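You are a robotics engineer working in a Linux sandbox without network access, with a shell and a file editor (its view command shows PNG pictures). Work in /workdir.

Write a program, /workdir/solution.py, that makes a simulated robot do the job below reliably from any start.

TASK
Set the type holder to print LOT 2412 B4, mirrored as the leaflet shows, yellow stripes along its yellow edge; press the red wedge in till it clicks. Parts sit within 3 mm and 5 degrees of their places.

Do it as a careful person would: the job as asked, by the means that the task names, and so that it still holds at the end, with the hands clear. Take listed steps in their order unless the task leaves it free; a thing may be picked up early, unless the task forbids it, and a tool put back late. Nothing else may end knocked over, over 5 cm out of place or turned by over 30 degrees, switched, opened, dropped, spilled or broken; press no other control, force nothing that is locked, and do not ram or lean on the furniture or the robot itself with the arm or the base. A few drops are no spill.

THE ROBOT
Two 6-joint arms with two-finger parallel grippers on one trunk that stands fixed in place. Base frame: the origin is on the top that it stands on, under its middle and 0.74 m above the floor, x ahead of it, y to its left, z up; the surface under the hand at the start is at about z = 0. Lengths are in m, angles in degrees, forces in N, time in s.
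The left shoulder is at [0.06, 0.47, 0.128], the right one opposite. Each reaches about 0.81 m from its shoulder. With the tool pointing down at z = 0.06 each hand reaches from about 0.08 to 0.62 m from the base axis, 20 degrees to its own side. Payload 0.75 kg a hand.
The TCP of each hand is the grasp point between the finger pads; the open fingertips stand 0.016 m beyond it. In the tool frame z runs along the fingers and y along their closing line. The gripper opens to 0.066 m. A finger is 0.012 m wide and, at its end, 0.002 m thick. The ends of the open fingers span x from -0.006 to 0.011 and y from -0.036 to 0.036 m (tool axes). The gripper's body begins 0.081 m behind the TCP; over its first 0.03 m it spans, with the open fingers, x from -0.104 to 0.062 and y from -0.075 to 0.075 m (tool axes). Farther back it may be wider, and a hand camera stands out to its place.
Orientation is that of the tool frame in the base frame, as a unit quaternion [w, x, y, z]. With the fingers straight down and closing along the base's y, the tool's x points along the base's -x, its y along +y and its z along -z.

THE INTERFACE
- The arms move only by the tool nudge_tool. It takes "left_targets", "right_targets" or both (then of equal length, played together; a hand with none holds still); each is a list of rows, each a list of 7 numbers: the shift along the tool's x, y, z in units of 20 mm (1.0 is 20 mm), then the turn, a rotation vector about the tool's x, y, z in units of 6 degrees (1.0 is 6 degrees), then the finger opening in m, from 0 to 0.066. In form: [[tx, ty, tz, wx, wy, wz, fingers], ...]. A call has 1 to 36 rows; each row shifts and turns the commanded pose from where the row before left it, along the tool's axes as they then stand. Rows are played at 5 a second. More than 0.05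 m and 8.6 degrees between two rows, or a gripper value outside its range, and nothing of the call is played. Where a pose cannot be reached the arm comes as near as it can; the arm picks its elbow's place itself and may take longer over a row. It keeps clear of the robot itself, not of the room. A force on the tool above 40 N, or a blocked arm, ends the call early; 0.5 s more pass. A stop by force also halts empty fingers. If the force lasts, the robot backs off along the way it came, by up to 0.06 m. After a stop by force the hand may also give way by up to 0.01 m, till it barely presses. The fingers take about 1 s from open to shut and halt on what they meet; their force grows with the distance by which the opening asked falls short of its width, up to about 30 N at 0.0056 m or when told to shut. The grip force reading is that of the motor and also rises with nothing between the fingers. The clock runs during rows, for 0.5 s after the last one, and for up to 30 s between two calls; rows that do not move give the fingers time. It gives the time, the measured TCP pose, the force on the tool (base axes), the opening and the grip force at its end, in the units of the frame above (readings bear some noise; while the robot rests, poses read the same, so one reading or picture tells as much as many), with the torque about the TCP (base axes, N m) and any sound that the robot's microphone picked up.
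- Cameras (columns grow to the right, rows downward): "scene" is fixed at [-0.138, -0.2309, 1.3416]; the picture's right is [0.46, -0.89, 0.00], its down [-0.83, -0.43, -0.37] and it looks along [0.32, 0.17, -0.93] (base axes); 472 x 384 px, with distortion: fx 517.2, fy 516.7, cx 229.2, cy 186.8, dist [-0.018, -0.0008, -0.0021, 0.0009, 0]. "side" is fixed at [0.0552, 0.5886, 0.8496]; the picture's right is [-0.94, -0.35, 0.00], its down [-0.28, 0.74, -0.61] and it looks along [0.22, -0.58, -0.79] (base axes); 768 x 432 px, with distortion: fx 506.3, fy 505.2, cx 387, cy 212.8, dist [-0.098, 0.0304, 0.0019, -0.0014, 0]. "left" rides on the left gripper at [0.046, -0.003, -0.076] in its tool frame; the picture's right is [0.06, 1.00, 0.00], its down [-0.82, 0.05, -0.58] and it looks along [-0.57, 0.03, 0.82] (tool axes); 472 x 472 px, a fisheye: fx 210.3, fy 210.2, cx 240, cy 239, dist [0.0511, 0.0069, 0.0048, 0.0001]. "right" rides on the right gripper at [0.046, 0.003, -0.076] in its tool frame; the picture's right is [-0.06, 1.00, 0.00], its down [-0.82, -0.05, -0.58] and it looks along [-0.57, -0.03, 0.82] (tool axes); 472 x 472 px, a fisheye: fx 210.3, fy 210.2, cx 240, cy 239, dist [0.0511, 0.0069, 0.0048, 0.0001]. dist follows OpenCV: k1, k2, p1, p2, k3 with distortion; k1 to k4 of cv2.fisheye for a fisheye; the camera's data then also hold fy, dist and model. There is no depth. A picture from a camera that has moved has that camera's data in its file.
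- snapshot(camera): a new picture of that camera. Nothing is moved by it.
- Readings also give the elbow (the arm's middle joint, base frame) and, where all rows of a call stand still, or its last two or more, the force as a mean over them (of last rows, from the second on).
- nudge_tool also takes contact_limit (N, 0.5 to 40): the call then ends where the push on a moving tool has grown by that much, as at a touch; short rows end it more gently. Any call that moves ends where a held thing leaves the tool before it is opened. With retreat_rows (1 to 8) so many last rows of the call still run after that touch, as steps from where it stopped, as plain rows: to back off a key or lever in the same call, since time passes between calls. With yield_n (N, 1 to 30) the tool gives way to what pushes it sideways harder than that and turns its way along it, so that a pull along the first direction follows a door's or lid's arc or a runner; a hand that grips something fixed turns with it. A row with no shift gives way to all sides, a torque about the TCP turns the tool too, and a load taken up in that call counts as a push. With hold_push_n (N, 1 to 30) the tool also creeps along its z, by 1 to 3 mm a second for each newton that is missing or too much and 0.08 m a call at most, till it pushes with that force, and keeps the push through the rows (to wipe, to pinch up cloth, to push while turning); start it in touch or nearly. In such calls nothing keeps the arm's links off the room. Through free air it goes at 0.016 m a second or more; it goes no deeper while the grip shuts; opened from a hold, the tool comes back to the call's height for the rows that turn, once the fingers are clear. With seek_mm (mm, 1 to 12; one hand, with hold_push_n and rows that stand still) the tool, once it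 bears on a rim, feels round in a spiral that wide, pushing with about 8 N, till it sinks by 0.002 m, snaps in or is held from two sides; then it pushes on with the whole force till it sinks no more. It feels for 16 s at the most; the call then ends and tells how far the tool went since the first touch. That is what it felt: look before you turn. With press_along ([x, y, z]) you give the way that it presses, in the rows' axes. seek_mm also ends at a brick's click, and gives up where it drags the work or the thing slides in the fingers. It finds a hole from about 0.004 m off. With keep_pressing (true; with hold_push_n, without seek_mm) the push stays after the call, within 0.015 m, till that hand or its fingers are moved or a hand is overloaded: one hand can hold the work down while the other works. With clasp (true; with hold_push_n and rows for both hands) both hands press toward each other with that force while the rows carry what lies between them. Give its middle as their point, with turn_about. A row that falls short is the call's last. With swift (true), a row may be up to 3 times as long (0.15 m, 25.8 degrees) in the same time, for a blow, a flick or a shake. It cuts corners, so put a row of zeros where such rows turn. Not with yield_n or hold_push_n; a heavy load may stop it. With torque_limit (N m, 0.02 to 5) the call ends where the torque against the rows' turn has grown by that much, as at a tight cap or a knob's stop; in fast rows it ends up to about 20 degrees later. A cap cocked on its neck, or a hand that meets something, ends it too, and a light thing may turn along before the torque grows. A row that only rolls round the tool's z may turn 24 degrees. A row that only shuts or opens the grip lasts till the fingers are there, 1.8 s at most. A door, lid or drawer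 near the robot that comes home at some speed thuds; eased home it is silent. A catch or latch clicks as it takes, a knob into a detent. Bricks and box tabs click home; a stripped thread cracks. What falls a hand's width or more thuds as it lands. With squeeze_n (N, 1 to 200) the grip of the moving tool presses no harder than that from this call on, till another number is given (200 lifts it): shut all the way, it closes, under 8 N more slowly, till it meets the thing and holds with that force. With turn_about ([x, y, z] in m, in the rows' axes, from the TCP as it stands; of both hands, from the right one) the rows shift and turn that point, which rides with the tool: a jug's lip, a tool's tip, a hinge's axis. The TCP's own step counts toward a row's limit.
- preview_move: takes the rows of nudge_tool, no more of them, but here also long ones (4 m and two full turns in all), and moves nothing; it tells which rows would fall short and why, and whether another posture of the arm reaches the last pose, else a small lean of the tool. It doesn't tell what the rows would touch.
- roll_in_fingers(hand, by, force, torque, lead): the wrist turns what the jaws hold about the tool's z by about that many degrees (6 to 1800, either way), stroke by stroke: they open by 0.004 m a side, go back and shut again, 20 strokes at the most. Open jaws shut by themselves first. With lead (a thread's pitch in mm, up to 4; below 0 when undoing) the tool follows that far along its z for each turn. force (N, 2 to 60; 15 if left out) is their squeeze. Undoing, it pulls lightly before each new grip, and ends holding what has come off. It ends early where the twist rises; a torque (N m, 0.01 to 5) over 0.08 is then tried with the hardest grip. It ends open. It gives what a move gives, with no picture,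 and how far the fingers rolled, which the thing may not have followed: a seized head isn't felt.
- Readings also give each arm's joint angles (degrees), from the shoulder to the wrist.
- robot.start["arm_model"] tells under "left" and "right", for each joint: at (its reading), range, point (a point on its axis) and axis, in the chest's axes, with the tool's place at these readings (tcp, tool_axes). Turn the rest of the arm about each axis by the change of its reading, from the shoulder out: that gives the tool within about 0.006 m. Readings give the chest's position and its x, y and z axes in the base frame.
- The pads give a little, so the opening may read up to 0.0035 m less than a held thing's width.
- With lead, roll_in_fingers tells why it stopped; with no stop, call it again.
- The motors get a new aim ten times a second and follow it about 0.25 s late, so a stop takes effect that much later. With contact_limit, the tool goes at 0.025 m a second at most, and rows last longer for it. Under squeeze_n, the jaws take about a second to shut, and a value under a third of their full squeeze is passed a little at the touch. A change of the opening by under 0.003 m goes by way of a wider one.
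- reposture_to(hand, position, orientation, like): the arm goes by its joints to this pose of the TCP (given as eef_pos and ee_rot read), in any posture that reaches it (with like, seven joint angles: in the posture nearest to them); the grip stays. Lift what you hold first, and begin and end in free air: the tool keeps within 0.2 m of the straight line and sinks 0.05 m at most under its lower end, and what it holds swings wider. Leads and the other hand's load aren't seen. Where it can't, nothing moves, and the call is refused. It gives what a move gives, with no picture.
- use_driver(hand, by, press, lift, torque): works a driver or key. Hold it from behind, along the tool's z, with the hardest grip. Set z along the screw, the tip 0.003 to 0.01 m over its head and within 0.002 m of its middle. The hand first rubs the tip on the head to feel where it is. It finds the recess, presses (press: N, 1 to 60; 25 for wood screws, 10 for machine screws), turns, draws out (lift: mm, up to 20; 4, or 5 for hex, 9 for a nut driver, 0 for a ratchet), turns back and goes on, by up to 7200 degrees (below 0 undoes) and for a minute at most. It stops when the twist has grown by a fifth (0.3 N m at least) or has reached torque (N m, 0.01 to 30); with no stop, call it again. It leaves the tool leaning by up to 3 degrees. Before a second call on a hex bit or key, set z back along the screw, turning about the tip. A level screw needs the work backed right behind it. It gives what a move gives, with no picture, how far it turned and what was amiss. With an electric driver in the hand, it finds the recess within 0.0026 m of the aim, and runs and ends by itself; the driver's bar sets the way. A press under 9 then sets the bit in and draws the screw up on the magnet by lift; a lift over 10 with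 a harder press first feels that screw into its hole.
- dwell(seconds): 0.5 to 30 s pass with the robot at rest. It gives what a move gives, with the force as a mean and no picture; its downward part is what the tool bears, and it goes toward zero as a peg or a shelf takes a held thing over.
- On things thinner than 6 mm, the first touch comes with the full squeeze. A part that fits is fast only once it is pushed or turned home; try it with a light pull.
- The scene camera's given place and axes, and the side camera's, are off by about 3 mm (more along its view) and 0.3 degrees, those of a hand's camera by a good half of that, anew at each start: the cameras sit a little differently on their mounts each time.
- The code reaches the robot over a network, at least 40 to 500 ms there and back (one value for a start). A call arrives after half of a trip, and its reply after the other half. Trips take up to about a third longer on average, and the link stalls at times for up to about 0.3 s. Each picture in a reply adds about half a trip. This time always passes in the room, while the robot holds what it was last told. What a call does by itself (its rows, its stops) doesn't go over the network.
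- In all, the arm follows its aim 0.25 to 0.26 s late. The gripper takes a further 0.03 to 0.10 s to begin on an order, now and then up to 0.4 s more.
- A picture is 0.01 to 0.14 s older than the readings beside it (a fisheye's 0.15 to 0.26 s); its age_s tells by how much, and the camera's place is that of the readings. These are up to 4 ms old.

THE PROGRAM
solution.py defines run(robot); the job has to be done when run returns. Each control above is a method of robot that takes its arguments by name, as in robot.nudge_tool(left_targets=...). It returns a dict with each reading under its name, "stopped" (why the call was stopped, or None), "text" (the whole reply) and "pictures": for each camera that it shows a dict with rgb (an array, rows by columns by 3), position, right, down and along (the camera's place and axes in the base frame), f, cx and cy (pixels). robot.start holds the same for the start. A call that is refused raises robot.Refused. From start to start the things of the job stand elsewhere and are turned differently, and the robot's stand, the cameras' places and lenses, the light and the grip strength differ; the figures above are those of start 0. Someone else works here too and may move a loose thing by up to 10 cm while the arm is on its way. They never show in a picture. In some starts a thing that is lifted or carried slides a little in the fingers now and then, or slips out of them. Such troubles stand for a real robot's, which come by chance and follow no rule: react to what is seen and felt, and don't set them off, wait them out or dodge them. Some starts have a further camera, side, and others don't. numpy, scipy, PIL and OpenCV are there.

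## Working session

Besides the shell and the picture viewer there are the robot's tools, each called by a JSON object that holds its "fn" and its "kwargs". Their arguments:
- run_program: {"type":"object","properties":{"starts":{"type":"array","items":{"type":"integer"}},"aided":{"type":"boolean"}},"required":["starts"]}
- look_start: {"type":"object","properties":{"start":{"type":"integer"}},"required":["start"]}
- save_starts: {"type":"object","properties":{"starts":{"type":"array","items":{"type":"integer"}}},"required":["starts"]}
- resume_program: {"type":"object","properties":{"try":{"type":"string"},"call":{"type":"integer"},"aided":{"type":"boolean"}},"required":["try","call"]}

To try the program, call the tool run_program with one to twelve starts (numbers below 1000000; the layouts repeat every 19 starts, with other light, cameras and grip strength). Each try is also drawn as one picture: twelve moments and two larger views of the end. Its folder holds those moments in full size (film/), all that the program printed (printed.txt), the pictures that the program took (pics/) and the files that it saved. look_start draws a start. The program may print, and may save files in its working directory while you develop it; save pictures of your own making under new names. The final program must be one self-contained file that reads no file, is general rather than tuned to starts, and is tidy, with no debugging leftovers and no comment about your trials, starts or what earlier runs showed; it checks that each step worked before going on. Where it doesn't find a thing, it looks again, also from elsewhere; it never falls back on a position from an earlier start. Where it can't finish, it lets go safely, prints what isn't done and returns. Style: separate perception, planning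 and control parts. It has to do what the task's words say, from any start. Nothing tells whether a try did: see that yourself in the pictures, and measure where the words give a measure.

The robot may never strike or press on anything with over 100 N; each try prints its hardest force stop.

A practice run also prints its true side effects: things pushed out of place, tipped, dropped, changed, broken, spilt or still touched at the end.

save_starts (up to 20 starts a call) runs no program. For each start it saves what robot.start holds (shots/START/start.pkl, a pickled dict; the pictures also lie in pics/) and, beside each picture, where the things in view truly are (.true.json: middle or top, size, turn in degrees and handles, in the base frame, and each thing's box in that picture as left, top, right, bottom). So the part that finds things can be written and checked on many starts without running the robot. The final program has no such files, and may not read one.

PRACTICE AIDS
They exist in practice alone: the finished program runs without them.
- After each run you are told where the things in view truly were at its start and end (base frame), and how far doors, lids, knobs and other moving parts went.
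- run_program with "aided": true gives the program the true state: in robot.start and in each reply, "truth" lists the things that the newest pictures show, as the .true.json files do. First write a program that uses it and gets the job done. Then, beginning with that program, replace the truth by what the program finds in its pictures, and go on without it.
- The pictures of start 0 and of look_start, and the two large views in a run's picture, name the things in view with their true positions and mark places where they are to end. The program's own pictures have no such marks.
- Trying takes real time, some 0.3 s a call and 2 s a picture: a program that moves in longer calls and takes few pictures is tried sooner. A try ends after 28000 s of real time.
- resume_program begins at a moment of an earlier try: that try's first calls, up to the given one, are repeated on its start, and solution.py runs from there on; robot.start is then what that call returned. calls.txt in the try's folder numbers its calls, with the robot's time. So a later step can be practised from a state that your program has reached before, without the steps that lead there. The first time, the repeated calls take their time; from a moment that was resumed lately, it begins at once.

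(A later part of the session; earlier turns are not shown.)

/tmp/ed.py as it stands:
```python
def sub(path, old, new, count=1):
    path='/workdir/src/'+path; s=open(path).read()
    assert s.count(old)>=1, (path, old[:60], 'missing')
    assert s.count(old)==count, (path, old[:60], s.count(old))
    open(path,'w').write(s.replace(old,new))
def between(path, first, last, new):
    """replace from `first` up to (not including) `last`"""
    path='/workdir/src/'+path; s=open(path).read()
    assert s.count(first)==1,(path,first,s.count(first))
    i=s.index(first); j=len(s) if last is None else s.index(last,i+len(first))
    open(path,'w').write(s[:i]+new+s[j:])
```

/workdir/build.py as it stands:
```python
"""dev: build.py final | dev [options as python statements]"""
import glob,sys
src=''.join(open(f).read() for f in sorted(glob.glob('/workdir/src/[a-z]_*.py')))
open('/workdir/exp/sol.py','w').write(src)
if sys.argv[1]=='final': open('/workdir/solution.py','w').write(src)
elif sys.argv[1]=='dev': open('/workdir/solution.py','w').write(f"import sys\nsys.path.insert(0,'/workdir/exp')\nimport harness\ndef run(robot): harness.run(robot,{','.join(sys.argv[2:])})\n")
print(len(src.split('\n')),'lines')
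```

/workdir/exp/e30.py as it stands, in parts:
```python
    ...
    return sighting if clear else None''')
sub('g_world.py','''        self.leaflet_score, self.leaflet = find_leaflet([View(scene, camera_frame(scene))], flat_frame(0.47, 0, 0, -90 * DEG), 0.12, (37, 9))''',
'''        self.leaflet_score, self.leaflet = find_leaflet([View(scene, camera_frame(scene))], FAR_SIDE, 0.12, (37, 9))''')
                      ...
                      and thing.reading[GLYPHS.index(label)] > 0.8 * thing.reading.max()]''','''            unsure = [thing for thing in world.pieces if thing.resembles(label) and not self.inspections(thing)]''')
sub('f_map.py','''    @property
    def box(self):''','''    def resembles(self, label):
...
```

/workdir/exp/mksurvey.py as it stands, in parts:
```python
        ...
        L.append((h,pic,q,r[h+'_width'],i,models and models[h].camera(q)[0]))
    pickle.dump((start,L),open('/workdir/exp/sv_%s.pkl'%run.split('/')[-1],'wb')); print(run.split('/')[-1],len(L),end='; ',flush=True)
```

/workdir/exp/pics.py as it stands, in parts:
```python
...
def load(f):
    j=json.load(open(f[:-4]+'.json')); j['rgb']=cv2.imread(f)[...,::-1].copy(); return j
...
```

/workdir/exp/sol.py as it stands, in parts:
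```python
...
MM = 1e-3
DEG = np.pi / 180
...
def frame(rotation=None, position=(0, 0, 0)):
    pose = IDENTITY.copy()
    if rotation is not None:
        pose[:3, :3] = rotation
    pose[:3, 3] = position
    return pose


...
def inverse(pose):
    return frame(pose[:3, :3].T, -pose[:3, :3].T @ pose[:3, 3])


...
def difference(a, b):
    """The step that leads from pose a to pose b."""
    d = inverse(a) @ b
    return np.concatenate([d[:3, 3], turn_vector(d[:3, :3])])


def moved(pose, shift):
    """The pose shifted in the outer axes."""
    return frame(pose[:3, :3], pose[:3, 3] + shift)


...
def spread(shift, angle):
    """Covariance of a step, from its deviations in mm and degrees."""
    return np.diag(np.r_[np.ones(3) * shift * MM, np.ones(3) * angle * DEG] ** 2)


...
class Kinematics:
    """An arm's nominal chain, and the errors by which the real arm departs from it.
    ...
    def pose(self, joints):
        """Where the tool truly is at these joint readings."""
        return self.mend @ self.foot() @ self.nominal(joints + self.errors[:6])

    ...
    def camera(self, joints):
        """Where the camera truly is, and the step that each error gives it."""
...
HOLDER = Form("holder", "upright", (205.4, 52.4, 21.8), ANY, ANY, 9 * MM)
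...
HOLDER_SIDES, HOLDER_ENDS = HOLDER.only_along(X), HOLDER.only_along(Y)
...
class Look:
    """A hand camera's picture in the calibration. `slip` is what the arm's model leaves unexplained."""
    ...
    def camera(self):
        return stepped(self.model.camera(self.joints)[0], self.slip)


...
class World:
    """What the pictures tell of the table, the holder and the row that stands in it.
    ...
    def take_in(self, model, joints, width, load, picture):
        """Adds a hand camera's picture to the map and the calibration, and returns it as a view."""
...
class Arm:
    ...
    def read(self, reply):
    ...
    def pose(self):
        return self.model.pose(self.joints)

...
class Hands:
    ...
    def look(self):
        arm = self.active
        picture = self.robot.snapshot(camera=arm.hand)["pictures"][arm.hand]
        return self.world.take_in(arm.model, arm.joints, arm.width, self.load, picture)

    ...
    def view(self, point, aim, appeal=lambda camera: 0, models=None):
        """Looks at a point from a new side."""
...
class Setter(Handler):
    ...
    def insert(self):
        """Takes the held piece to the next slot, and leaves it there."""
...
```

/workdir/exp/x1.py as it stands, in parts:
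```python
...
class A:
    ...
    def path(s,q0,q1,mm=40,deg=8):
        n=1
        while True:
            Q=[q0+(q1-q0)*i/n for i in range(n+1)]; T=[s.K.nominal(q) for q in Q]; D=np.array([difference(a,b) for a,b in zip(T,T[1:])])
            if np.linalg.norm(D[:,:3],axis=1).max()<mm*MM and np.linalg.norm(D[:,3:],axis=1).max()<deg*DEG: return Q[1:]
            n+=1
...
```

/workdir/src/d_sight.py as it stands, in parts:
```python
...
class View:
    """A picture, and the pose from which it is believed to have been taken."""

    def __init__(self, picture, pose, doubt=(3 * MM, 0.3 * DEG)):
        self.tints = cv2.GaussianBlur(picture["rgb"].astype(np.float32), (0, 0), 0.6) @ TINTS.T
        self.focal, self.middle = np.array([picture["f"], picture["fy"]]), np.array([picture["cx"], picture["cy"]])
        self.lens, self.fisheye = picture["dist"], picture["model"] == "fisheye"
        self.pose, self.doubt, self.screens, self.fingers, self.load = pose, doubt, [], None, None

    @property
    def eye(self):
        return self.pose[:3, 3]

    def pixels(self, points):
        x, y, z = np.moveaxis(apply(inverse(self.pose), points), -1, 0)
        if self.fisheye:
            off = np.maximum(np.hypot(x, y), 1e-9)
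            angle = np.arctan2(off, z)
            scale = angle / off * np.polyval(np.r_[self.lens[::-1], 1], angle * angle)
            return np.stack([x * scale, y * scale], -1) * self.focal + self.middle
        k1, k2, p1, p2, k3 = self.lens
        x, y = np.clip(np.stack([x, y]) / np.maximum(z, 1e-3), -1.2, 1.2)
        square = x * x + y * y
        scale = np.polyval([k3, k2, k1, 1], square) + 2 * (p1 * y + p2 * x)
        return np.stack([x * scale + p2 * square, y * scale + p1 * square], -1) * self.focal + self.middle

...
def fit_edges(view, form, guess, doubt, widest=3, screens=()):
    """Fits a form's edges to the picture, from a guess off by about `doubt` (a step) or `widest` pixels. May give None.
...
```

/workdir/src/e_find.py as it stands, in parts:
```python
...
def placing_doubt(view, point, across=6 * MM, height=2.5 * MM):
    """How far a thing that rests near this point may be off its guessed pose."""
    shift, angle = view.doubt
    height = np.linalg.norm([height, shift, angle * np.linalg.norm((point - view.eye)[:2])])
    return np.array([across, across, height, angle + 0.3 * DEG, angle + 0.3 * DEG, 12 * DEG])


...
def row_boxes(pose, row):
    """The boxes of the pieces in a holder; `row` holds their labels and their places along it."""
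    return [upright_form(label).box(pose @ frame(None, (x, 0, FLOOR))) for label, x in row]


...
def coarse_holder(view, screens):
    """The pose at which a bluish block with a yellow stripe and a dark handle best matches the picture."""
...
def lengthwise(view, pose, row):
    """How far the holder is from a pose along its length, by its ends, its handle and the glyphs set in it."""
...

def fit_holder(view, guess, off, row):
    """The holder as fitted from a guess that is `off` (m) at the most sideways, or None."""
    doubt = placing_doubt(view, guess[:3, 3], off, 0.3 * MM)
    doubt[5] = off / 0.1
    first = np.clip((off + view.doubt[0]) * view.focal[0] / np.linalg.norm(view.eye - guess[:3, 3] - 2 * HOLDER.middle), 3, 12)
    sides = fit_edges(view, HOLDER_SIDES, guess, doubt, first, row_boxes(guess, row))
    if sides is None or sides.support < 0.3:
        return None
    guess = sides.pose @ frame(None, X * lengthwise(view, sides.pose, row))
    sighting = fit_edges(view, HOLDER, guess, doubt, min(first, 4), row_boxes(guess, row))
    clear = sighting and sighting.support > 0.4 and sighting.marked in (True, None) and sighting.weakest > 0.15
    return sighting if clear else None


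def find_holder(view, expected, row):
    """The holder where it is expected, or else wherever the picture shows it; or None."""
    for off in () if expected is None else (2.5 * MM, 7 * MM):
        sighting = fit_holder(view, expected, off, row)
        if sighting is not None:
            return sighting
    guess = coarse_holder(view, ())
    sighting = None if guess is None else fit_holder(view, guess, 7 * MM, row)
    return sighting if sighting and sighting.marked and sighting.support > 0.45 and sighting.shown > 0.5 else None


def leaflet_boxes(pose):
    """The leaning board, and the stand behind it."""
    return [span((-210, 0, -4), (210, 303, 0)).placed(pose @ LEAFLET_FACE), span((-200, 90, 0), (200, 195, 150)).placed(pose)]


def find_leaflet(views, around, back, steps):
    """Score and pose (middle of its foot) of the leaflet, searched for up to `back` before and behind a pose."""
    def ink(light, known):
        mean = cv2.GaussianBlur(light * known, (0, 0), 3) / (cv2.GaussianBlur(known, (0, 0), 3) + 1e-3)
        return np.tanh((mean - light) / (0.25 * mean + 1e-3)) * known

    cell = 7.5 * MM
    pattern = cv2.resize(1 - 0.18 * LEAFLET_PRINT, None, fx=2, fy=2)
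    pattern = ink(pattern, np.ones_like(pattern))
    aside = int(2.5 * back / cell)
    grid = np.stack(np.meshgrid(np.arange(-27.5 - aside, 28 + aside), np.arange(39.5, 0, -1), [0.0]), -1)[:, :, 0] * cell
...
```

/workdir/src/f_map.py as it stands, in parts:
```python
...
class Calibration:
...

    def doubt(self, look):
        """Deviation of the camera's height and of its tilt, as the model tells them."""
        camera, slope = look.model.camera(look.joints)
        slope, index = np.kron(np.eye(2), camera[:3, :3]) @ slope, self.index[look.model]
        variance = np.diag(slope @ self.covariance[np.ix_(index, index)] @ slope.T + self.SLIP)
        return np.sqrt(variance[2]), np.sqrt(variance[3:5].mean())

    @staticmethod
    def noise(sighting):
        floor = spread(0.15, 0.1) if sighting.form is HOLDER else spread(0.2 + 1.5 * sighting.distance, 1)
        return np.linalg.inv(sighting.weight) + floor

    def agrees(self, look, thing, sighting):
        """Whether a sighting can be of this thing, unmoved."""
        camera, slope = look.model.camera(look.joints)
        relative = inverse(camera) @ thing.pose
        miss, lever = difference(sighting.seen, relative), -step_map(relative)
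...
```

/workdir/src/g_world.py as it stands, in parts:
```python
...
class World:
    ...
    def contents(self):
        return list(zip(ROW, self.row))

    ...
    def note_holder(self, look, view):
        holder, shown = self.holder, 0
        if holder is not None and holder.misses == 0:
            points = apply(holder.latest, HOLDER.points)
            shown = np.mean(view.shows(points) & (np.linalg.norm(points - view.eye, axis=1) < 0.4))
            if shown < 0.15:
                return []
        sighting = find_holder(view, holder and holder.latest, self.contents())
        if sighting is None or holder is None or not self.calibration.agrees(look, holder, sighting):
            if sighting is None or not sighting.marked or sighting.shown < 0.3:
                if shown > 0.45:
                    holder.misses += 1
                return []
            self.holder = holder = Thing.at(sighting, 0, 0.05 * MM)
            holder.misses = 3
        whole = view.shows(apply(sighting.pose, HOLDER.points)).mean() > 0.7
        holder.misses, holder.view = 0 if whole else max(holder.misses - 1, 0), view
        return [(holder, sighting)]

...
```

```bash
cd /workdir; export OMP_NUM_THREADS=1; cat > exp/t50.py <<'E'
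# replays the survey's pictures through the map: t50.py STEP [full]
import sys,pickle,glob,time; sys.path.insert(0,'/workdir/exp')
import numpy as np,cv2, sol as S
from multiprocessing import Pool
cv2.setNumThreads(1)
if 'full' not in sys.argv: S.World.note_pieces=lambda *a:[]
def one(f):
    start,L=pickle.load(open(f,'rb')); M={h:S.Kinematics(start,h) for h in ('left','right')}
    w=S.World(start,list(M.values())); code=''; t=time.process_time(); worst=0; last=None
    for h,pic,q,width,i,true in L:
        before=w.holder; m=before and before.misses
        v=w.take_in(M[h],q,width,None,pic)
        code+=(' '+h[0].upper()+':' if h!=last else ''); last=h
        code+='.' if w.holder is None else 'N' if w.holder is not before else '+' if w.holder.view is v else '-' if w.holder.misses>m else '.'
        if true is not None and w.holder is not None and w.holder.view is v: worst=max(worst,np.degrees(np.arccos(min(1,v.pose[2,:3]@true[2,:3]))))
    e={h:[(np.degrees(np.arccos(min(1,M[h].camera(q)[0][2,:3]@true[2,:3]))),abs(M[h].camera(q)[0][2,3]-true[2,3])*1e3,np.linalg.norm(M[h].camera(q)[0][:2,3]-true[:2,3])*1e3) for hh,_,q,_,_,true in L if hh==h and true is not None] or [(0,0,0)] for h in M}
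    e=np.r_[np.median(e['left'],0),np.median(e['right'],0)]
    return f[16:-4],code,worst,e,time.process_time()-t
if __name__=='__main__':
    F=sorted(glob.glob('/workdir/exp/sv_*.pkl'))[::-int(sys.argv[1])]
    with Pool(2) as p: R=p.map(one,F,1)
    for n,code,worst,e,t in R:
        if 'all' in sys.argv or code.count('N')>1 or '-' in code or max(e[0],e[3])>0.8 or worst>2.5: print('%-14s %-42s worst %4.1f  L %.1f° %.0f %.0f  R %.1f° %.0f %.0f'%(n,code,worst,*e))
    print('N',sum(r[1].count('N') for r in R),'+',sum(r[1].count('+') for r in R),'-',sum(r[1].count('-') for r in R),'worst mean %.2f'%np.mean([r[2] for r in R]),'final',np.mean([r[3] for r in R],0).round(2),'cpu %.1f'%np.mean([r[4] for r in R]))
E
time python3 exp/t50.py 1
```

```text
030_start1024   L:. R:N L:-++.+..++.. R:+++.+..+          worst  1.2  L 0.4° 1 1  R 0.4° 1 1
030_start1019   L:N R:+ L:-......... R:+++..+..+.+.       worst  4.9  L 6.6° 30 19  R 0.2° 1 27
026_start14     L:N R:+ L:++-.++.+..++.+ R:N++...+.+..    worst  6.5  L 0.3° 0 5  R 0.3° 1 4
026_start1015   L:. R:. L:.........N++++ R:-......+       worst  4.9  L 0.3° 1 14  R 4.1° 17 14
023_start127    L:N R:+ L:+++...+...+. R:++N.+...+.       worst  2.3  L 0.1° 1 2  R 0.6° 1 2
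023_start121    L:N R:+ L:NN-.+..++. R:+++.+.....+        worst  9.9  L 0.6° 3 2  R 0.1° 0 2
023_start119    L:N R:N L:-++...+..++. R:+++...+...       worst  2.9  L 0.7° 3 2  R 0.2° 1 1
023_start115    L:N R:+ L:+++...+... R:+++...+...         worst  1.6  L 0.3° 1 3  R 0.9° 1 5
023_start113    L:N R:- L:N++.+....+. R:+++..             worst  7.4  L 0.2° 0 14  R 1.3° 1 13
023_start112    L:. R:. L:...NN++.+.. R:+++.N             worst  6.1  L 0.2° 1 6  R 0.8° 4 8
023_start111    L:N R:. L:+++..++..+.. R:+++.+            worst  6.4  L 0.9° 1 3  R 0.2° 0 1
023_start110    L:. R:N L:N+-...N...++ R:-+N.+..          worst 10.5  L 0.5° 2 8  R 0.8° 2 12
023_start109    L:N R:+ L:+++...+.....+ R:+++.+....       worst  4.8  L 0.3° 0 1  R 0.3° 1 2
023_start108    L:N R:N L:+N+...N..-.... R:NN+.N...N      worst  8.2  L 5.5° 31 20  R 0.8° 1 19
023_start107    L:N R:+ L:+++++++..+.+ R:+++..+.+..+      worst  4.6  L 0.4° 1 2  R 0.4° 1 1
022_start99     L:. R:N L:N+-....N.. R:+++...             worst 11.3  L 8.9° 24 13  R 0.3° 1 24
022_start98     L:N R:+ L:+++..+.....+ R:N++....          worst  2.8  L 0.9° 2 6  R 0.6° 2 16
022_start97     L:N R:+ L:+++....++...+. R:NNN..+.        worst  5.0  L 0.2° 0 10  R 2.8° 10 11
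022_start96     L:N R:+ L:+++++.+..+ R:N+N.....           worst  3.3  L 0.8° 1 7  R 1.1° 2 17
022_start95     L:N R:N L:+++......++. R:-N-++..N         worst  6.4  L 0.4° 2 5  R 0.7° 1 2
022_start105    L:N R:+ L:+++.+.++... R:+-+.              worst  1.9  L 0.7° 3 3  R 0.6° 1 3
022_start104    L:N R:N L:+++.+...++. R:NNN+.             worst  5.9  L 0.3° 1 11  R 5.8° 10 23
022_start101    L:N R:N L:+++..-....+.-.. R:.N-....       worst 17.5  L 1.2° 4 29  R 17.0° 46 22
022_start100    L:N R:N L:+++.+++..+.+ R:+NN.+.....       worst  3.0  L 0.3° 1 5  R 2.0° 5 5
021_start94     L:N R:+ L:+++.+.+..+.+ R:+N-+.            worst  4.7  L 0.4° 1 14  R 2.8° 5 9
021_start93     L:. R:. L:.N+++..+++. R:-NN.+             worst  6.8  L 0.5° 1 10  R 3.4° 5 5
021_start91     L:. R:N L:N+N.+.+....+. R:+NN..+.         worst  8.4  L 0.7° 5 4  R 0.4° 3 6
021_start90     L:. R:N L:N+N...N..N.++ R:N++...+...      worst  6.7  L 0.4° 1 6  R 0.4° 0 3
021_start89     L:N R:N L:-N+....+.+... R:+-+.+...+       worst  5.9  L 0.6° 1 5  R 0.2° 1 5
021_start84     L:. R:N L:NN+...N....- R:+++.+.           worst  9.8  L 10.6° 8 10  R 0.1° 1 39
021_start83     L:. R:. L:N++..++..+.+ R:++N.+...++.      worst  4.9  L 0.3° 1 1  R 0.3° 1 1
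021_start82     L:N R:+ L:N++..+.+.+..+. R:NNN..          worst  4.4  L 0.2° 1 10  R 1.1° 2 13
021_start81     L:N R:N L:+++...+..+.. R:++N+....+        worst  2.3  L 0.4° 2 3  R 0.4° 3 3
021_start80     L:N R:+ L:+++...++... R:+++.+.            worst  4.3  L 0.3° 1 2  R 0.3° 1 1
021_start78     L:N R:+ L:+++..+.++.+.. R:+N-.N.          worst  6.9  L 0.5° 1 11  R 4.8° 40 13
021_start77     L:N R:N L:+++++.+.+. R:+N+..              worst  7.8  L 0.2° 1 9  R 7.4° 19 19
N 106 + 340 - 23 worst mean 5.45 final [1.19 3.54 7.07 1.62 4.87 8.87] cpu 4.9
real	1m50.262s
user	3m33.086s
sys	0m1.822s
```

```bash
cd /workdir; export OMP_NUM_THREADS=1; cat exp/ed.py; python3 - <<'E'
import sys; sys.path.insert(0,'/workdir/exp')
p='/workdir/src/e_find.py'; s=open(p).read()
a=s.index('def fit_holder('); b=s.index('def leaflet_boxes')
new='''def fit_holder(view, guess, off, row):
    """The holder as fitted from a guess that is `off` (m) at the most sideways, or None.

    Its long edges are easily taken for each other, so its height and tilt are held fast till they are matched.
    """
    doubt = placing_doubt(view, guess[:3, 3], off, 0.3 * MM)
    doubt[5] = off / 0.1
    held = np.minimum(doubt, [off, off, 1.5 * MM, 0.5 * DEG, 0.5 * DEG, 1])
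    reach = off + min(view.doubt[0], held[2])
    first = np.clip(reach * view.focal[0] / np.linalg.norm(view.eye - guess[:3, 3] - 2 * HOLDER.middle), 3, 12)
    sides = fit_edges(view, HOLDER_SIDES, guess, held, first, row_boxes(guess, row))
    if sides is None or sides.support < 0.3:
        return None
    guess = sides.pose @ frame(None, X * lengthwise(view, sides.pose, row))
    sighting = fit_edges(view, HOLDER, guess, np.r_[doubt[:3], held[3], doubt[4:]], min(first, 4), row_boxes(guess, row))
    if sighting is not None and view.unsure:
        sighting = fit_edges(view, HOLDER, sighting.pose, doubt, 2, row_boxes(guess, row))
    clear = sighting and sighting.support > 0.4 and sighting.marked in (True, None) and sighting.weakest > 0.15
    return sighting if clear else None


def find_holder(view, expected, row):
    """The holder where it is expected, or else wherever the picture shows it; or None.

    While the camera's pose is unsure, the best of several fits at different distances is taken.
    """
    found = []
    for off in () if expected is None else (2.5 * MM, 7 * MM):
        found.append(fit_holder(view, expected, off, row))
        if found[-1] is not None and not view.unsure:
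            return found[-1]
    guess = coarse_holder(view, ())
    for height in () if guess is None else view.doubt[0] * np.array((0, -0.5, 0.5) if view.unsure else [0]):
        ray = guess[:3, 3] - view.eye
        sighting = fit_holder(view, moved(guess, ray * height / ray[2]), 7 * MM, row)
        found.append(sighting if sighting and sighting.marked and sighting.support > 0.45 and sighting.shown > 0.5 else None)
    return max(filter(None, found), key=lambda fit: fit.support + 0.1 * fit.weakest + 6 * fit.pose[2, 2], default=None)


'''
open(p,'w').write(s[:a]+new+s[b:])
p='/workdir/src/d_sight.py'; s=open(p).read()
s=s.replace('''    def pixels(self, points):''','''    @property
    def unsure(self):
        return self.doubt[1] > 0.7 * DEG

    def pixels(self, points):''',1)
open(p,'w').write(s)
E
python3 build.py none; time python3 exp/t50.py 1
```

```text
def sub(path, old, new, count=1):
    path='/workdir/src/'+path; s=open(path).read()
    assert s.count(old)>=1, (path, old[:60], 'missing')
    assert s.count(old)==count, (path, old[:60], s.count(old))
    open(path,'w').write(s.replace(old,new))
def between(path, first, last, new):
    """replace from `first` up to (not including) `last`"""
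    path='/workdir/src/'+path; s=open(path).read()
    assert s.count(first)==1,(path,first,s.count(first))
    i=s.index(first); j=len(s) if last is None else s.index(last,i+len(first))
    open(path,'w').write(s[:i]+new+s[j:])
2417 lines
030_start1019   L:N R:+ L:+++.++.... R:+++..+..+.+.       worst  7.6  L 6.8° 19 13  R 0.2° 1 5
026_start1015   L:N R:- L:.+.......+++++ R:+++.+.++       worst  1.4  L 0.5° 1 2  R 0.9° 1 3
023_start119    L:N R:+ L:+++.+.+..++. R:+++...+...       worst  2.7  L 0.3° 1 1  R 0.2° 0 1
023_start108    L:N R:+ L:+++...+..+.+.. R:+++.+...+      worst  2.8  L 0.3° 1 1  R 0.5° 1 1
022_start98     L:N R:+ L:+++..+.....+ R:+++...+          worst  1.9  L 0.9° 2 4  R 0.3° 1 1
022_start97     L:N R:+ L:+++....++...+. R:+++..+.        worst  1.6  L 0.2° 1 2  R 0.9° 3 1
022_start96     L:N R:+ L:+++++.+..+ R:+++.....           worst  2.3  L 0.7° 2 1  R 1.9° 4 8
022_start105    L:N R:+ L:N++....N... R:+N+.              worst  4.3  L 0.4° 1 10  R 1.6° 8 19
022_start104    L:N R:+ L:+++.+...++. R:+++.-             worst  1.4  L 0.3° 1 5  R 0.3° 2 6
021_start94     L:N R:+ L:+++.+.+..+.+ R:+NN..            worst  2.0  L 0.4° 1 2  R 1.2° 2 14
021_start89     L:N R:+ L:+++....+.+.+. R:+++.+...+       worst  2.7  L 0.5° 2 1  R 0.1° 1 1
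021_start78     L:N R:+ L:+++..+.++.+.. R:+++.+.          worst  2.9  L 0.4° 1 3  R 0.3° 1 2
021_start77     L:N R:+ L:+++++.+.+. R:+++..              worst  1.9  L 0.2° 1 2  R 1.0° 2 2
N 45 + 446 - 2 worst mean 1.78 final [0.52 1.5  2.26 0.44 1.31 2.62] cpu 4.3
real	1m36.886s
user	3m7.531s
sys	0m1.611s
```

```bash
cd /workdir; export OMP_NUM_THREADS=1; cat > exp/t51.py <<'E'
import sys,pickle; sys.path.insert(0,'/workdir/exp')
import numpy as np,cv2, sol as S
np.set_printoptions(precision=1,suppress=True,linewidth=200); u=np.repeat([1e-3,S.DEG],3)
if 'full' not in sys.argv: S.World.note_pieces=lambda *a:[]
start,L=pickle.load(open('/workdir/exp/sv_%s.pkl'%sys.argv[1],'rb')); M={h:S.Kinematics(start,h) for h in ('left','right')}
w=S.World(start,list(M.values())); fh=S.fit_holder
def fit(view,guess,off,row):
    s=fh(view,guess,off,row)
    if s: print('      fit %.1f sup %.2f weak %.2f shown %.2f tilt %.1f'%(off*1e3,s.support,s.weakest,s.shown,np.degrees(np.arccos(s.pose[2,2]))),'true tilt %.1f z %.1f'%(np.degrees(np.arccos((true@S.inverse(view.pose)@s.pose)[2,2])),(true@S.inverse(view.pose)@s.pose)[2,3]*1e3),(true@S.inverse(view.pose)@s.pose)[:2,3]*1e3)
    return s
S.fit_holder=fit
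for h,pic,q,width,i,true in L[:int(sys.argv[2])]:
    d=np.array(w.calibration.doubt(S.Look(M[h],q)))/u[2:4]; print(h,i,'doubt',d); b=w.holder
    v=w.take_in(M[h],q,width,None,pic)
    if w.holder and w.holder.view is v: print('   ->','N' if b is not w.holder else '+','err',S.difference(true,v.pose)/u)
E
python3 exp/t51.py 022_start105 17; python3 exp/t51.py 021_start94 19 | tail -22
```

```text
left 0 doubt [22.6  3.7]
      fit 7.0 sup 0.66 weak 0.60 shown 0.67 tilt 2.7 true tilt 0.4 z 1.7 [257.3 -38.4]
      fit 7.0 sup 0.68 weak 0.63 shown 0.69 tilt 1.6 true tilt 3.2 z -9.5 [258.8 -48.9]
      fit 7.0 sup 0.66 weak 0.61 shown 0.67 tilt 2.5 true tilt 0.3 z 2.3 [257.3 -37.8]
   -> N err [  5.8   4.7 -17.9  -2.8   1.5   0.3]
right 0 doubt [24.2  3.7]
      fit 7.0 sup 0.66 weak 0.51 shown 0.88 tilt 4.9 true tilt 3.8 z -1.3 [258.2 -38. ]
      fit 7.0 sup 0.71 weak 0.63 shown 0.88 tilt 6.6 true tilt 5.9 z -2.0 [258.6 -37.1]
      fit 7.0 sup 0.66 weak 0.50 shown 0.87 tilt 3.2 true tilt 0.3 z 0.9 [257.5 -39.7]
   -> + err [ 0.2  2.7 -4.3  0.8 -4.8 -0.7]
left 3 doubt [5.6 0.8]
      fit 7.0 sup 0.67 weak 0.64 shown 1.00 tilt 3.7 true tilt 1.8 z 0.8 [256.9 -39.9]
      fit 7.0 sup 0.68 weak 0.66 shown 1.00 tilt 3.6 true tilt 1.7 z 0.6 [256.8 -40. ]
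      fit 7.0 sup 0.67 weak 0.63 shown 1.00 tilt 3.8 true tilt 1.9 z 0.9 [257. -40.]
   -> N err [-30.    2.7   2.9   1.3   0.9  -0.8]
left 5 doubt [1.1 0.6]
      fit 7.0 sup 0.68 weak 0.52 shown 0.88 tilt 1.5 true tilt 0.8 z 2.3 [257.4 -39. ]
   -> + err [ 5.6 17.6 15.7  0.3  0.1 -0.1]
left 7 doubt [0.8 0.5]
      fit 2.5 sup 0.67 weak 0.49 shown 0.85 tilt 0.4 true tilt 0.3 z 1.5 [258.1 -38.7]
   -> + err [ -8.9 -17.8 -11.2   0.4  -0.6   0.2]
left 9 doubt [5.8 0.8]
left 11 doubt [6.2 0.3]
left 13 doubt [3.8 0.6]
left 15 doubt [2.1 0.4]
left 17 doubt [2.8 0.4]
      fit 2.5 sup 0.71 weak 0.66 shown 0.65 tilt 0.8 true tilt 1.0 z 3.4 [254.8 -36.3]
   -> N err [ -3.8 -15.3  -9.8   0.5   0.3   0.4]
left 19 doubt [4.7 0.8]
left 21 doubt [5.9 0.8]
left 23 doubt [3.7 0.5]
right 26 doubt [2.8 0.9]
      fit 7.0 sup 0.69 weak 0.56 shown 0.98 tilt 1.3 true tilt 3.9 z -0.0 [257.8 -38. ]
      fit 7.0 sup 0.70 weak 0.56 shown 0.98 tilt 1.3 true tilt 3.9 z 0.0 [257.8 -38. ]
      fit 7.0 sup 0.70 weak 0.56 shown 0.98 tilt 1.3 true tilt 3.9 z -0.0 [257.8 -38. ]
   -> + err [3.1 8.5 4.7 2.6 0.5 1.7]
right 28 doubt [2.1 0.8]
      fit 7.0 sup 0.56 weak 0.51 shown 0.89 tilt 1.7 true tilt 2.1 z -8.8 [263.8 -31.7]
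      fit 7.0 sup 0.55 weak 0.49 shown 0.89 tilt 1.7 true tilt 2.1 z -8.5 [263.6 -31.8]
      fit 7.0 sup 0.56 weak 0.48 shown 0.84 tilt 4.1 true tilt 1.2 z 0.1 [257.3 -39. ]
   -> N err [ 9.5 18.5 14.1  1.  -0.3 -1.4]
right 30 doubt [2.  0.5]
      fit 2.5 sup 0.54 weak 0.43 shown 0.97 tilt 0.6 true tilt 1.5 z -6.2 [266.7 -33.3]
   -> + err [-13.8  12.3  10.5   1.8  -0.2   0.3]
right 32 doubt [2.9 0.6]
left 17 doubt [3.8 0.6]
left 19 doubt [1.5 0.3]
left 21 doubt [1.1 0.3]
      fit 2.5 sup 0.60 weak 0.51 shown 1.00 tilt 0.4 true tilt 0.1 z 1.0 [272.3  26.4]
   -> + err [ 0.3  1.4  2.3 -0.1 -0.1  0.3]
left 23 doubt [1.5 0.4]
left 26 doubt [1.9 0.4]
      fit 2.5 sup 0.54 weak 0.42 shown 0.50 tilt 1.1 true tilt 1.5 z -1.6 [270.   23.9]
   -> + err [ 4.3  0.5 -3.   0.4 -0.5 -0. ]
right 29 doubt [5.6 0.7]
      fit 7.0 sup 0.66 weak 0.59 shown 1.00 tilt 1.8 true tilt 0.7 z -0.5 [272.   25.3]
      fit 7.0 sup 0.67 weak 0.60 shown 1.00 tilt 1.8 true tilt 0.7 z -0.4 [272.   25.3]
      fit 7.0 sup 0.66 weak 0.58 shown 1.00 tilt 1.8 true tilt 0.8 z -0.3 [272.   25.3]
   -> + err [ 9.5 -0.7 -1.9  0.2 -0.9  0.1]
right 31 doubt [1.8 0.5]
      fit 7.0 sup 0.56 weak 0.28 shown 1.00 tilt 2.3 true tilt 2.5 z 2.3 [272.8  19.8]
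   -> N err [ 4.9 -6.9 -3.7  1.4 -1.2 -0. ]
right 33 doubt [1.2 0.4]
      fit 2.5 sup 0.44 weak 0.21 shown 1.00 tilt 1.0 true tilt 0.5 z -4.6 [273.8  30.2]
   -> N err [-1.6  9.9 10.8  0.1  0.8 -0.8]
right 35 doubt [3.6 0.7]
right 37 doubt [3.1 0.4]
```

```bash
cd /workdir; export OMP_NUM_THREADS=1; python3 - <<'E'
p='/workdir/exp/t50.py'; s=open(p).read()
s=s.replace("def one(f):","""import os
VAR=os.environ.get('VAR','')
if VAR:
    a,b,c,lim=map(float,VAR.split(','))
    fh=S.find_holder
    def find(view,expected,row):
        s=fh(view,expected,row)
        if s is not None and view.doubt[1]>lim*S.DEG:
            far=max(0,s.distance-0.25); k=a+b*far
            s.weight=np.linalg.inv(np.linalg.inv(s.weight)+S.spread(c*k,k))
        return s
    S.find_holder=find
def one(f):""")
s=s.replace("if 'all' in sys.argv or code.count('N')>1 or '-' in code or max(e[0],e[3])>0.8 or worst>2.5:","if '1019' not in n and ('all' in sys.argv or code.count('N')>1 or '-' in code or max(e[0],e[3])>1.2 or worst>3.5):")
s=s.replace("    print('N',","    R=[r for r in R if '1019' not in r[0]]; print('N',")
open(p,'w').write(s)
E
for v in "0,15,2,0.7" "0.7,10,2,0.7" "0,15,2,0"; do echo VAR $v; VAR=$v python3 exp/t50.py 1; done
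```

```text
VAR 0,15,2,0.7
026_start1015   L:N R:- L:.+.......+++++ R:+++.+.++       worst  2.8  L 0.2° 1 2  R 0.9° 1 3
023_start109    L:N R:+ L:+++...+.....+ R:++N.+....       worst  1.3  L 0.2° 0 5  R 1.0° 4 14
022_start98     L:N R:+ L:+++..+.....+ R:+++...+          worst  2.3  L 1.3° 3 5  R 0.2° 1 1
022_start96     L:N R:+ L:+++++.+..+ R:+++.....           worst  2.4  L 0.9° 2 2  R 1.7° 2 5
022_start105    L:N R:+ L:+++.+.++... R:+++.              worst  4.4  L 0.8° 1 3  R 0.8° 1 3
022_start104    L:N R:+ L:+++.+...++. R:+++.-             worst  1.7  L 0.3° 1 3  R 0.2° 2 3
021_start91     L:N R:+ L:++-.+.+....+. R:+++..+.         worst  2.4  L 0.4° 1 2  R 0.3° 1 2
021_start89     L:N R:+ L:+++....+.+.+. R:+N+.+...+       worst  2.5  L 0.5° 2 2  R 0.4° 1 2
021_start82     L:N R:+ L:+++..-.+.+..+. R:+++..          worst  0.8  L 0.4° 0 1  R 0.8° 1 3
N 41 + 436 - 4 worst mean 1.73 final [0.44 1.07 1.95 0.44 1.17 2.18] cpu 6.2
VAR 0.7,10,2,0.7
026_start1015   L:N R:- L:.+.......+++++ R:+++.+.++       worst  2.6  L 0.1° 1 1  R 0.7° 1 4
022_start105    L:N R:+ L:+++.+.++... R:+++.              worst  3.8  L 0.4° 1 2  R 0.2° 1 2
021_start93     L:. R:. L:.N++-..+++. R:+++.+             worst  1.8  L 0.2° 1 1  R 0.2° 2 1
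N 39 + 439 - 2 worst mean 1.70 final [0.43 1.12 1.89 0.4  1.31 2.12] cpu 7.8
VAR 0,15,2,0
026_start1015   L:N R:- L:.+.......+++++ R:+++.+.++       worst  2.8  L 0.3° 3 4  R 0.8° 1 3
023_start109    L:N R:+ L:+++...+.....+ R:++N.+.+..       worst  1.3  L 0.3° 2 4  R 1.0° 4 11
022_start98     L:N R:+ L:+++..+.....+ R:+++....          worst  1.7  L 1.5° 3 1  R 0.3° 2 5
022_start97     L:N R:+ L:+++....++...+. R:+++..+.        worst  1.6  L 0.9° 2 2  R 1.3° 3 3
022_start96     L:N R:+ L:+++++.+..+ R:+++.....           worst  2.4  L 1.2° 3 2  R 1.6° 2 5
022_start105    L:N R:+ L:+++.+.++... R:+++.              worst  4.4  L 0.6° 2 2  R 0.7° 1 3
022_start104    L:N R:+ L:+++.+...++. R:+++.-             worst  1.7  L 0.2° 1 3  R 0.2° 2 4
021_start91     L:N R:+ L:++-.+.+....+. R:+++..+.         worst  2.4  L 1.0° 2 1  R 0.1° 2 5
021_start89     L:N R:+ L:+++....+.+.+. R:+N+.+...+       worst  2.5  L 0.3° 2 3  R 1.0° 3 6
N 41 + 437 - 3 worst mean 1.72 final [0.5  1.7  2.09 0.51 1.53 2.85] cpu 6.8
```

```bash
cd /workdir; export OMP_NUM_THREADS=1; sed -n 290,554p src/j_job.py; cat exp/smoke.py; ls runs/026_start14 | head -40
```

```text
        for _ in range(2):
            if not any(apart(piece.latest, goal) < 0.025 for piece in self.world.pieces):
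                self.view(goal[:3, 3], np.array([0.03, 0, 0.1]), models=[model])

    def free_hand(self):
        """Lifts the hand, and puts down what it still holds."""
        if self.active is None:
            return
        if self.load and self.locked:
            self.world.add_to_row(SLOTS[-1])
            self.release()
        self.rise()
        if self.load:
            arm, thing = self.active, self.load.thing
            grip = Grip(inverse(self.seat), arm.width, arm.width + 10 * MM, 0)
            transfer = self.planner.set_down(thing, [(0, arm.model, grip)], arm.pose[:3, 3], lambda spot: 0)
            if transfer is None:
                raise Unfinished("there is no place to put the held piece")
            self.put_down(transfer)


# ---------------------------------------------------------------- control: setting a piece

class Setter(Handler):
    """Sets the held piece into the holder, by sight and by feel."""

    @property
    def place(self):
        """Where the foot of the held piece is in the holder."""
        return apply(inverse(self.world.holder.latest), (self.active.pose @ self.seat)[:3, 3])

    def at_slot(self, x, height, across=0.0):
        """The tool pose that has the foot of the held piece at this place in the holder."""
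        return self.planner.slot_pose(x, across, height) @ self.load.goal @ inverse(self.seat)

    def look_at_slot(self, afresh=True):
        """Looks at the held piece and the holder. Returns whether the holder is still about where it was."""
        world = self.world
        if afresh:
            world.loosen_holder()
        before, view = world.holder.latest, self.look()
        if not self.load.visible:
            raise Setback("the piece does not show in the fingers")
        if world.holder.view is not view:
            world.holder.misses += 1
        world.read_row(view)
        shift = np.abs(difference(before, world.holder.latest))
        return world.holder.misses == 0 and (shift < np.repeat([6 * MM, 6 * DEG], 3)).all()

    def enter_channel(self, x, free=True):
        """Lowers the held piece between the channel's walls, feeling across them if it lands on one. Returns whether it did."""
        self.glide(self.at_slot(x, RIM + 1.5 * MM), 1.5 * MM, free)
        self.lower(self.at_slot(x, RIM - 5 * MM), 2 * MM)
        if self.place[2] > ENTERED:
            if not self.look_at_slot() or self.place[2] > RIM + 3.5 * MM:
                return False
            for across in -np.sign(self.place[1]) * np.array([1.2, 2.4, 3.6, 4.8, 0, -1.6, -3.2, -4.8]) * MM:
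                if self.place[2] > ENTERED:
                    self.glide(self.at_slot(x, RIM - 5 * MM, across), 1 * MM, False)
        if self.place[2] > ENTERED:
            return False
        self.glide(self.at_slot(x, FLOOR + 0.8 * MM, self.place[1]), 2.5 * MM, False)
        return True

    def set_piece(self, slot):
        """From over the rim, sets the held piece into the channel and pushes it against the row. Returns whether it is there."""
        if not self.look_at_slot(afresh=False) or not self.enter_channel(self.world.entry(SIDE_GAP)):
            return False
        self.lower(self.at_slot(slot + 0.3 * MM, FLOOR + 0.8 * MM, self.place[1]), 1.5 * MM)
        if not self.look_at_slot():
            return False
        x, y, _ = self.place
        self.touch_down(self.at_slot(x - 0.5 * MM, FLOOR, y), 4.5 * MM)
        return self.place[2] < ENTERED and abs(y) < 2.5 * MM

    def set_wedge(self, slot):
        """From over the rim, closes up the row with the held wedge and presses that down. Returns whether it has clicked."""
        arm = self.active
        self.glide(self.at_slot(slot - 0.5 * MM, RIM + 4 * MM), 1.5 * MM, False)
        if self.look_at_slot() and self.enter_channel(slot - 0.8 * MM, False):
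            for force in 8, 12, 16, 20, 24:
                if not self.locked:
                    arm.bear(0.8 * (arm.force * (0.5, 0.5, 1) - Z * force))
        for _ in range(2):
            if arm.force[2] > 6:
                arm.bear(0.8 * (arm.force * (0.5, 0.5, 1) - Z * 2))
        return self.locked

    def insert(self):
        """Takes the held piece to the next slot, and leaves it there."""
        world, arm = self.world, self.active
        wedge, slot = self.load.thing.form.kind == "wedge", SLOTS[len(world.row)]
        world.unchecked = max(len(world.row) - 1, 0)
        for _ in range(4):
            self.find_holder()
            goal = self.at_slot(world.entry(SIDE_GAP), FLOOR)
            if self.planner.stance(arm.model, goal, arm.width + 8 * MM, self.planner.obstacles(holder=False)) == np.inf:
                break
            self.travel(arm.model, arm.model.joints_for(raised(goal)))
            if not self.look_at_slot():
                continue
            for height in 22, 14, 7:
                self.glide(self.at_slot(world.entry(SIDE_GAP), RIM + height * MM))
            if self.set_wedge(slot) if wedge else self.set_piece(slot):
                world.unchecked = 0 if ROW[len(world.row) + 1:] == ["wedge"] else len(world.row)
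                world.add_to_row(slot if wedge else self.place[0])
                return self.release()
            x, y, z = self.place
            if not wedge and x > world.entry(SIDE_GAP / 2):
                self.glide(self.at_slot(world.entry(SIDE_GAP), z, y), 2 * MM, False)
            self.rise()
        raise Setback("the piece does not go into the holder")


# ---------------------------------------------------------------- control: the job

class Job(Setter):
    """Sets the row piece by piece, checks it as it grows, and mends what has gone wrong."""

    def __init__(self, robot):
        super().__init__(robot)
        self.astray, self.troubled = [], False

    def check_row(self, first):
        """Looks at the row from this piece on till each has shown to stand right. Returns those that keep showing wrong."""
        world = self.world
        votes = dict.fromkeys(range(first, len(world.row)), 0)
        world.loosen_holder()
        view = self.look()
        for looks_left in range(3 + len(votes) // 6, -1, -1):
            if view is not None and world.holder.view is view:
                for index, verdict in enumerate(world.read_row(view)):
                    if index in votes and verdict is not None:
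                        votes[index] += (4 if ROW[index] in GLYPHS else 1) if verdict else -1
                votes = {index: vote for index, vote in votes.items() if vote <= 0}
            if not votes or not looks_left:
                break
            self.find_holder()
            middle = np.mean([world.row[index] for index in list(votes)[:5]])
            view = self.view(apply(world.holder.latest, [middle, 0, 0.03]), np.array([0.035, 0, 0.07]))
        return [index for index, vote in votes.items() if vote < -1]

    def look_for_stray(self):
        """Looks along the empty channel, then from right over what shows there. Returns its place and reach, or None."""
        stray = self.world.entry(0) / 2 - 0.04, 0
        for height in 0.1, 0.075:
            self.find_holder()
            holder = self.world.holder.latest
            view = self.view(apply(holder, [stray[0], 0, RIM]), np.array([0.046, 0, height]),
                             lambda camera: 30 * abs(camera[:3, 0] @ holder[:3, 1]))
            stray = view and self.world.stray(view)
            if stray is None:
                break
        return stray

    def take_out(self, x, reach):
        """Grips whatever lies at this place in the channel, and puts it on the table. Returns whether there was anything."""
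        opening = 0.044 if reach < 17 * MM else 0.064
        way = self.planner.stray_grip(x, opening)
        if way is None:
            return False
        model, grip = way
        arm = self.arms[model]
        self.approach(model, grip.on(self.planner.slot_pose(x)), opening)
        view = self.look()
        if self.world.holder.view is not view:
            raise Setback("the holder does not show")
        pose = self.planner.slot_pose(x)
        for height in 14, 6, -0.5:
            self.glide(moved(grip.on(pose), Z * height * MM), free=height > 10)
        if opening < 0.05:
            self.touch_down(moved(grip.on(pose), -2 * MM * Z), 4.5 * MM)
        arm.set_fingers(0)
        gripped = 6 * MM < arm.width < 42 * MM
        if gripped:
            self.load = Load(Thing(FORMS["type"][0], pose, pose, None, pose), inverse(grip.tool @ model.camera_mount()), None)
        else:
            arm.set_fingers(opening)
        self.free_hand()
        return gripped

    def put_right(self):
        """Checks the unchecked part of the row and the channel beyond it, and takes out what does not belong there."""
        world, wary, misses = self.world, self.troubled, 0
        for _ in range(2 * len(ROW)):
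            wrong = self.check_row(world.unchecked)
            for label, x in world.contents()[min(wrong):] if wrong else ():
                print(f"Setting '{label}' anew")
                world.traces[label] = self.planner.slot_pose(x)[:3, 3]
                world.row.pop()
            world.unchecked = max(len(world.row) - 1, 0)
            wary = wary or wrong or world.stray(world.views[-1])
            stray = self.look_for_stray() if wary else None
            misses += stray is not None and not self.take_out(*stray)
            if stray is None or misses > 1:
                break
        world.unchecked, self.troubled = None, False

    def advance(self):
        """Brings the next piece of the row one step nearer to its slot."""
        self.find_holder()
        if self.world.unchecked is not None:
            self.put_right()
        label = ROW[len(self.world.row)]
        things = self.find_piece(label)
        transfer = cheapest(filter(None, (self.planner.next_transfer(thing) for thing in things)))
        if transfer is None:
            for thing in things:
                self.world.forget(thing)
            raise Setback(f"no way to move '{label}'")
        if not self.pick(transfer):
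            return
        if transfer.slotted:
            self.insert()
        else:
            self.put_down(transfer)

    def work(self):
        setbacks = []
        while len(setbacks) < 30 and setbacks.count(len(self.world.row)) < 10:
            try:
                self.free_hand()
                if not self.surveyed:
                    self.survey()
                for _ in range(60):
                    if len(self.world.row) == len(ROW):
                        self.astray = self.check_row(0)
                        return
                    self.advance()
                break
            except Setback as setback:
                print("Trying again:", setback)
                setbacks.append(len(self.world.row))
                self.troubled = True
        raise Unfinished("too many steps have failed")

    def retire(self):
        """Lets go of whatever is held, at last on the spot, and takes both hands away."""
        for attempt in range(4):
            try:
                if self.load and attempt > 1:
                    height = self.load.thing.form.box(self.active.pose @ self.seat).corners()[:, 2].min()
                    self.lower(moved(self.active.pose, -Z * height), 4 * MM)
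                    self.release()
                self.free_hand()
                for model in sorted(self.arms, key=lambda model: self.arms[model] is not self.active):
                    self.travel(model, self.planner.parking(model))
                return
            except (Setback, Unfinished, self.robot.Refused) as trouble:
                print("While withdrawing:", trouble)

    def undone(self):
        faults = [f"'{ROW[index]}' does not stand right" for index in self.astray]
        faults += [f"'{label}' is not set" for label in ROW[len(self.world.row):]]
        return faults + ["the wedge has not clicked"] * (not self.locked)


def run(robot):
    job = Job(robot)
    try:
        job.work()
    except (Unfinished, robot.Refused, np.linalg.LinAlgError) as reason:
        print("Stopped:", reason)
    job.retire()
    print("Not done: " + ", ".join(job.undone()) if job.undone() else "Done: the row is set and the wedge has clicked.")
# smoke test of the current build against an old log: smoke.py RUN [maxpics]; follows the log while the calls match
import sys; sys.path.insert(0,'/workdir/exp')
import harness as Hn,io
Hn.OUT=open('/tmp/smoke.txt','w')
Hn.run(Hn.Replay(Hn.readlog(f'/workdir/runs/{sys.argv[1]}/log.pkl')),write=False,maxpics=int(sys.argv[2]) if len(sys.argv)>2 else 999)
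calls.txt
ck177.pkl
ck202.pkl
ck227.pkl
ck256.pkl
ck282.pkl
ck308.pkl
ck336.pkl
ck378.pkl
ck401.pkl
ck427.pkl
ck452.pkl
ck477.pkl
ck508.pkl
ck52.pkl
ck81.pkl
film
film.png
log.pkl
pics
printed.txt
sol.py
solution.py
trace.txt
```

```bash
cd /workdir; export OMP_NUM_THREADS=1; python3 - <<'E'
import sys; sys.path.insert(0,'/workdir/exp')
from ed import *
sub('d_sight.py','''    @property
    def unsure(self):
        return self.doubt[1] > 0.7 * DEG

''','')
between('e_find.py','def fit_holder(','def leaflet_boxes','''def fit_holder(view, guess, off, row):
    """The holder as fitted from a guess that is `off` (m) at the most sideways, or None.

    Its long edges are easily taken for each other, so its height and tilt are held fast till they are matched.
    """
    doubt = placing_doubt(view, guess[:3, 3], off, 0.3 * MM)
    doubt[5] = off / 0.1
    held = np.minimum(doubt, [off, off, 1.5 * MM, 0.5 * DEG, 0.5 * DEG, 1])
    first = np.clip((off + held[2]) * view.focal[0] / np.linalg.norm(view.eye - guess[:3, 3] - 2 * HOLDER.middle), 3, 12)
    sides = fit_edges(view, HOLDER_SIDES, guess, held, first, row_boxes(guess, row))
    if sides is None or sides.support < 0.3:
        return None
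    guess = sides.pose @ frame(None, X * lengthwise(view, sides.pose, row))
    sighting = fit_edges(view, HOLDER, guess, np.r_[doubt[:3], held[3], doubt[4:]], min(first, 4), row_boxes(guess, row))
    if sighting is not None and doubt[3] > 1 * DEG:
        sighting = fit_edges(view, HOLDER, sighting.pose, doubt, 2, row_boxes(guess, row))
    clear = sighting and sighting.support > 0.4 and sighting.marked in (True, None) and sighting.weakest > 0.15
    return sighting if clear else None


def sweep_holder(view, row, heights=(0,)):
    """The holder wherever the picture shows it, as fitted from guesses at these heights."""
    guess = coarse_holder(view, ())
    if guess is None:
        return []
    ray = guess[:3, 3] - view.eye
    fits = [fit_holder(view, moved(guess, ray * height / ray[2]), 7 * MM, row) for height in heights]
    return [fit for fit in fits if fit and fit.marked and fit.support > 0.45 and fit.shown > 0.5]


def find_holder(view, expected, row):
    """The holder where it is expected, or else wherever the picture shows it; or None."""
    for off in () if expected is None else (2.5 * MM, 7 * MM):
        sighting = fit_holder(view, expected, off, row)
        if sighting is not None:
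            return sighting
    return next(iter(sweep_holder(view, row)), None)


def find_holder_roughly(view, expected, row):
    """The best and most level of several fits, for an arm that is hardly calibrated. It is trusted the less the farther it is."""
    fits = sweep_holder(view, row, view.doubt[0] * np.array([0, -0.5, 0.5]))
    fits += [fit_holder(view, expected, off, row) for off in (() if expected is None else (2.5 * MM, 7 * MM))]
    best = max(filter(None, fits), key=lambda fit: fit.support + 0.1 * fit.weakest + 6 * fit.pose[2, 2], default=None)
    if best is not None:
        best.weight = np.linalg.inv(np.linalg.inv(best.weight) + spread(10 * best.distance, 5 * best.distance))
    return best


''')
sub('g_world.py','''        sighting = find_holder(view, holder and holder.latest, self.contents())
''','''        find = find_holder if self.calibration.holder_looks(look.model) >= 4 else find_holder_roughly
        sighting = find(view, holder and holder.latest, self.contents())
''')
sub('f_map.py','''    @staticmethod
    def noise(''','''    def holder_looks(self, model):
        """In how many of an arm's pictures the holder has been found."""
        return sum(look.model is model and look.ties[0][0].form is HOLDER for look in self.looks)

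    @staticmethod
    def noise(''')
E
python3 build.py none; python3 exp/t50.py 1; sed -i 's/holder_looks(look.model) >= 4/holder_looks(look.model) >= 3/' src/g_world.py;  python3 build.py none; python3 exp/t50.py 1
```

```text
2428 lines
026_start1015   L:N R:- L:.+.......+++++ R:+++.+.++       worst  2.5  L 0.2° 0 1  R 0.4° 1 2
022_start106    L:N R:+ L:+++..+.+.++ R:+++.              worst  1.6  L 1.3° 2 9  R 0.2° 0 3
N 39 + 440 - 1 worst mean 1.68 final [0.48 1.16 2.16 0.4  0.89 1.93] cpu 11.1
2428 lines
026_start1015   L:N R:- L:.+.......+++++ R:+++.+.++       worst  2.5  L 0.1° 1 1  R 0.8° 1 4
023_start109    L:N R:+ L:+++...+.....+ R:+++.+.-+.       worst  1.2  L 0.1° 1 4  R 1.0° 5 3
022_start106    L:N R:+ L:+++..+.+.++ R:+++.              worst  1.9  L 1.5° 2 8  R 0.3° 0 3
022_start101    L:N R:+ L:+++..+.+..+.+.. R:+++....       worst  1.6  L 0.8° 2 3  R 1.6° 7 8
021_start82     L:N R:+ L:+++..+.+.+..+. R:+++..          worst  1.5  L 0.7° 1 2  R 1.4° 4 3
N 39 + 440 - 2 worst mean 1.73 final [0.5  1.34 2.38 0.46 1.51 2.38] cpu 8.5
```

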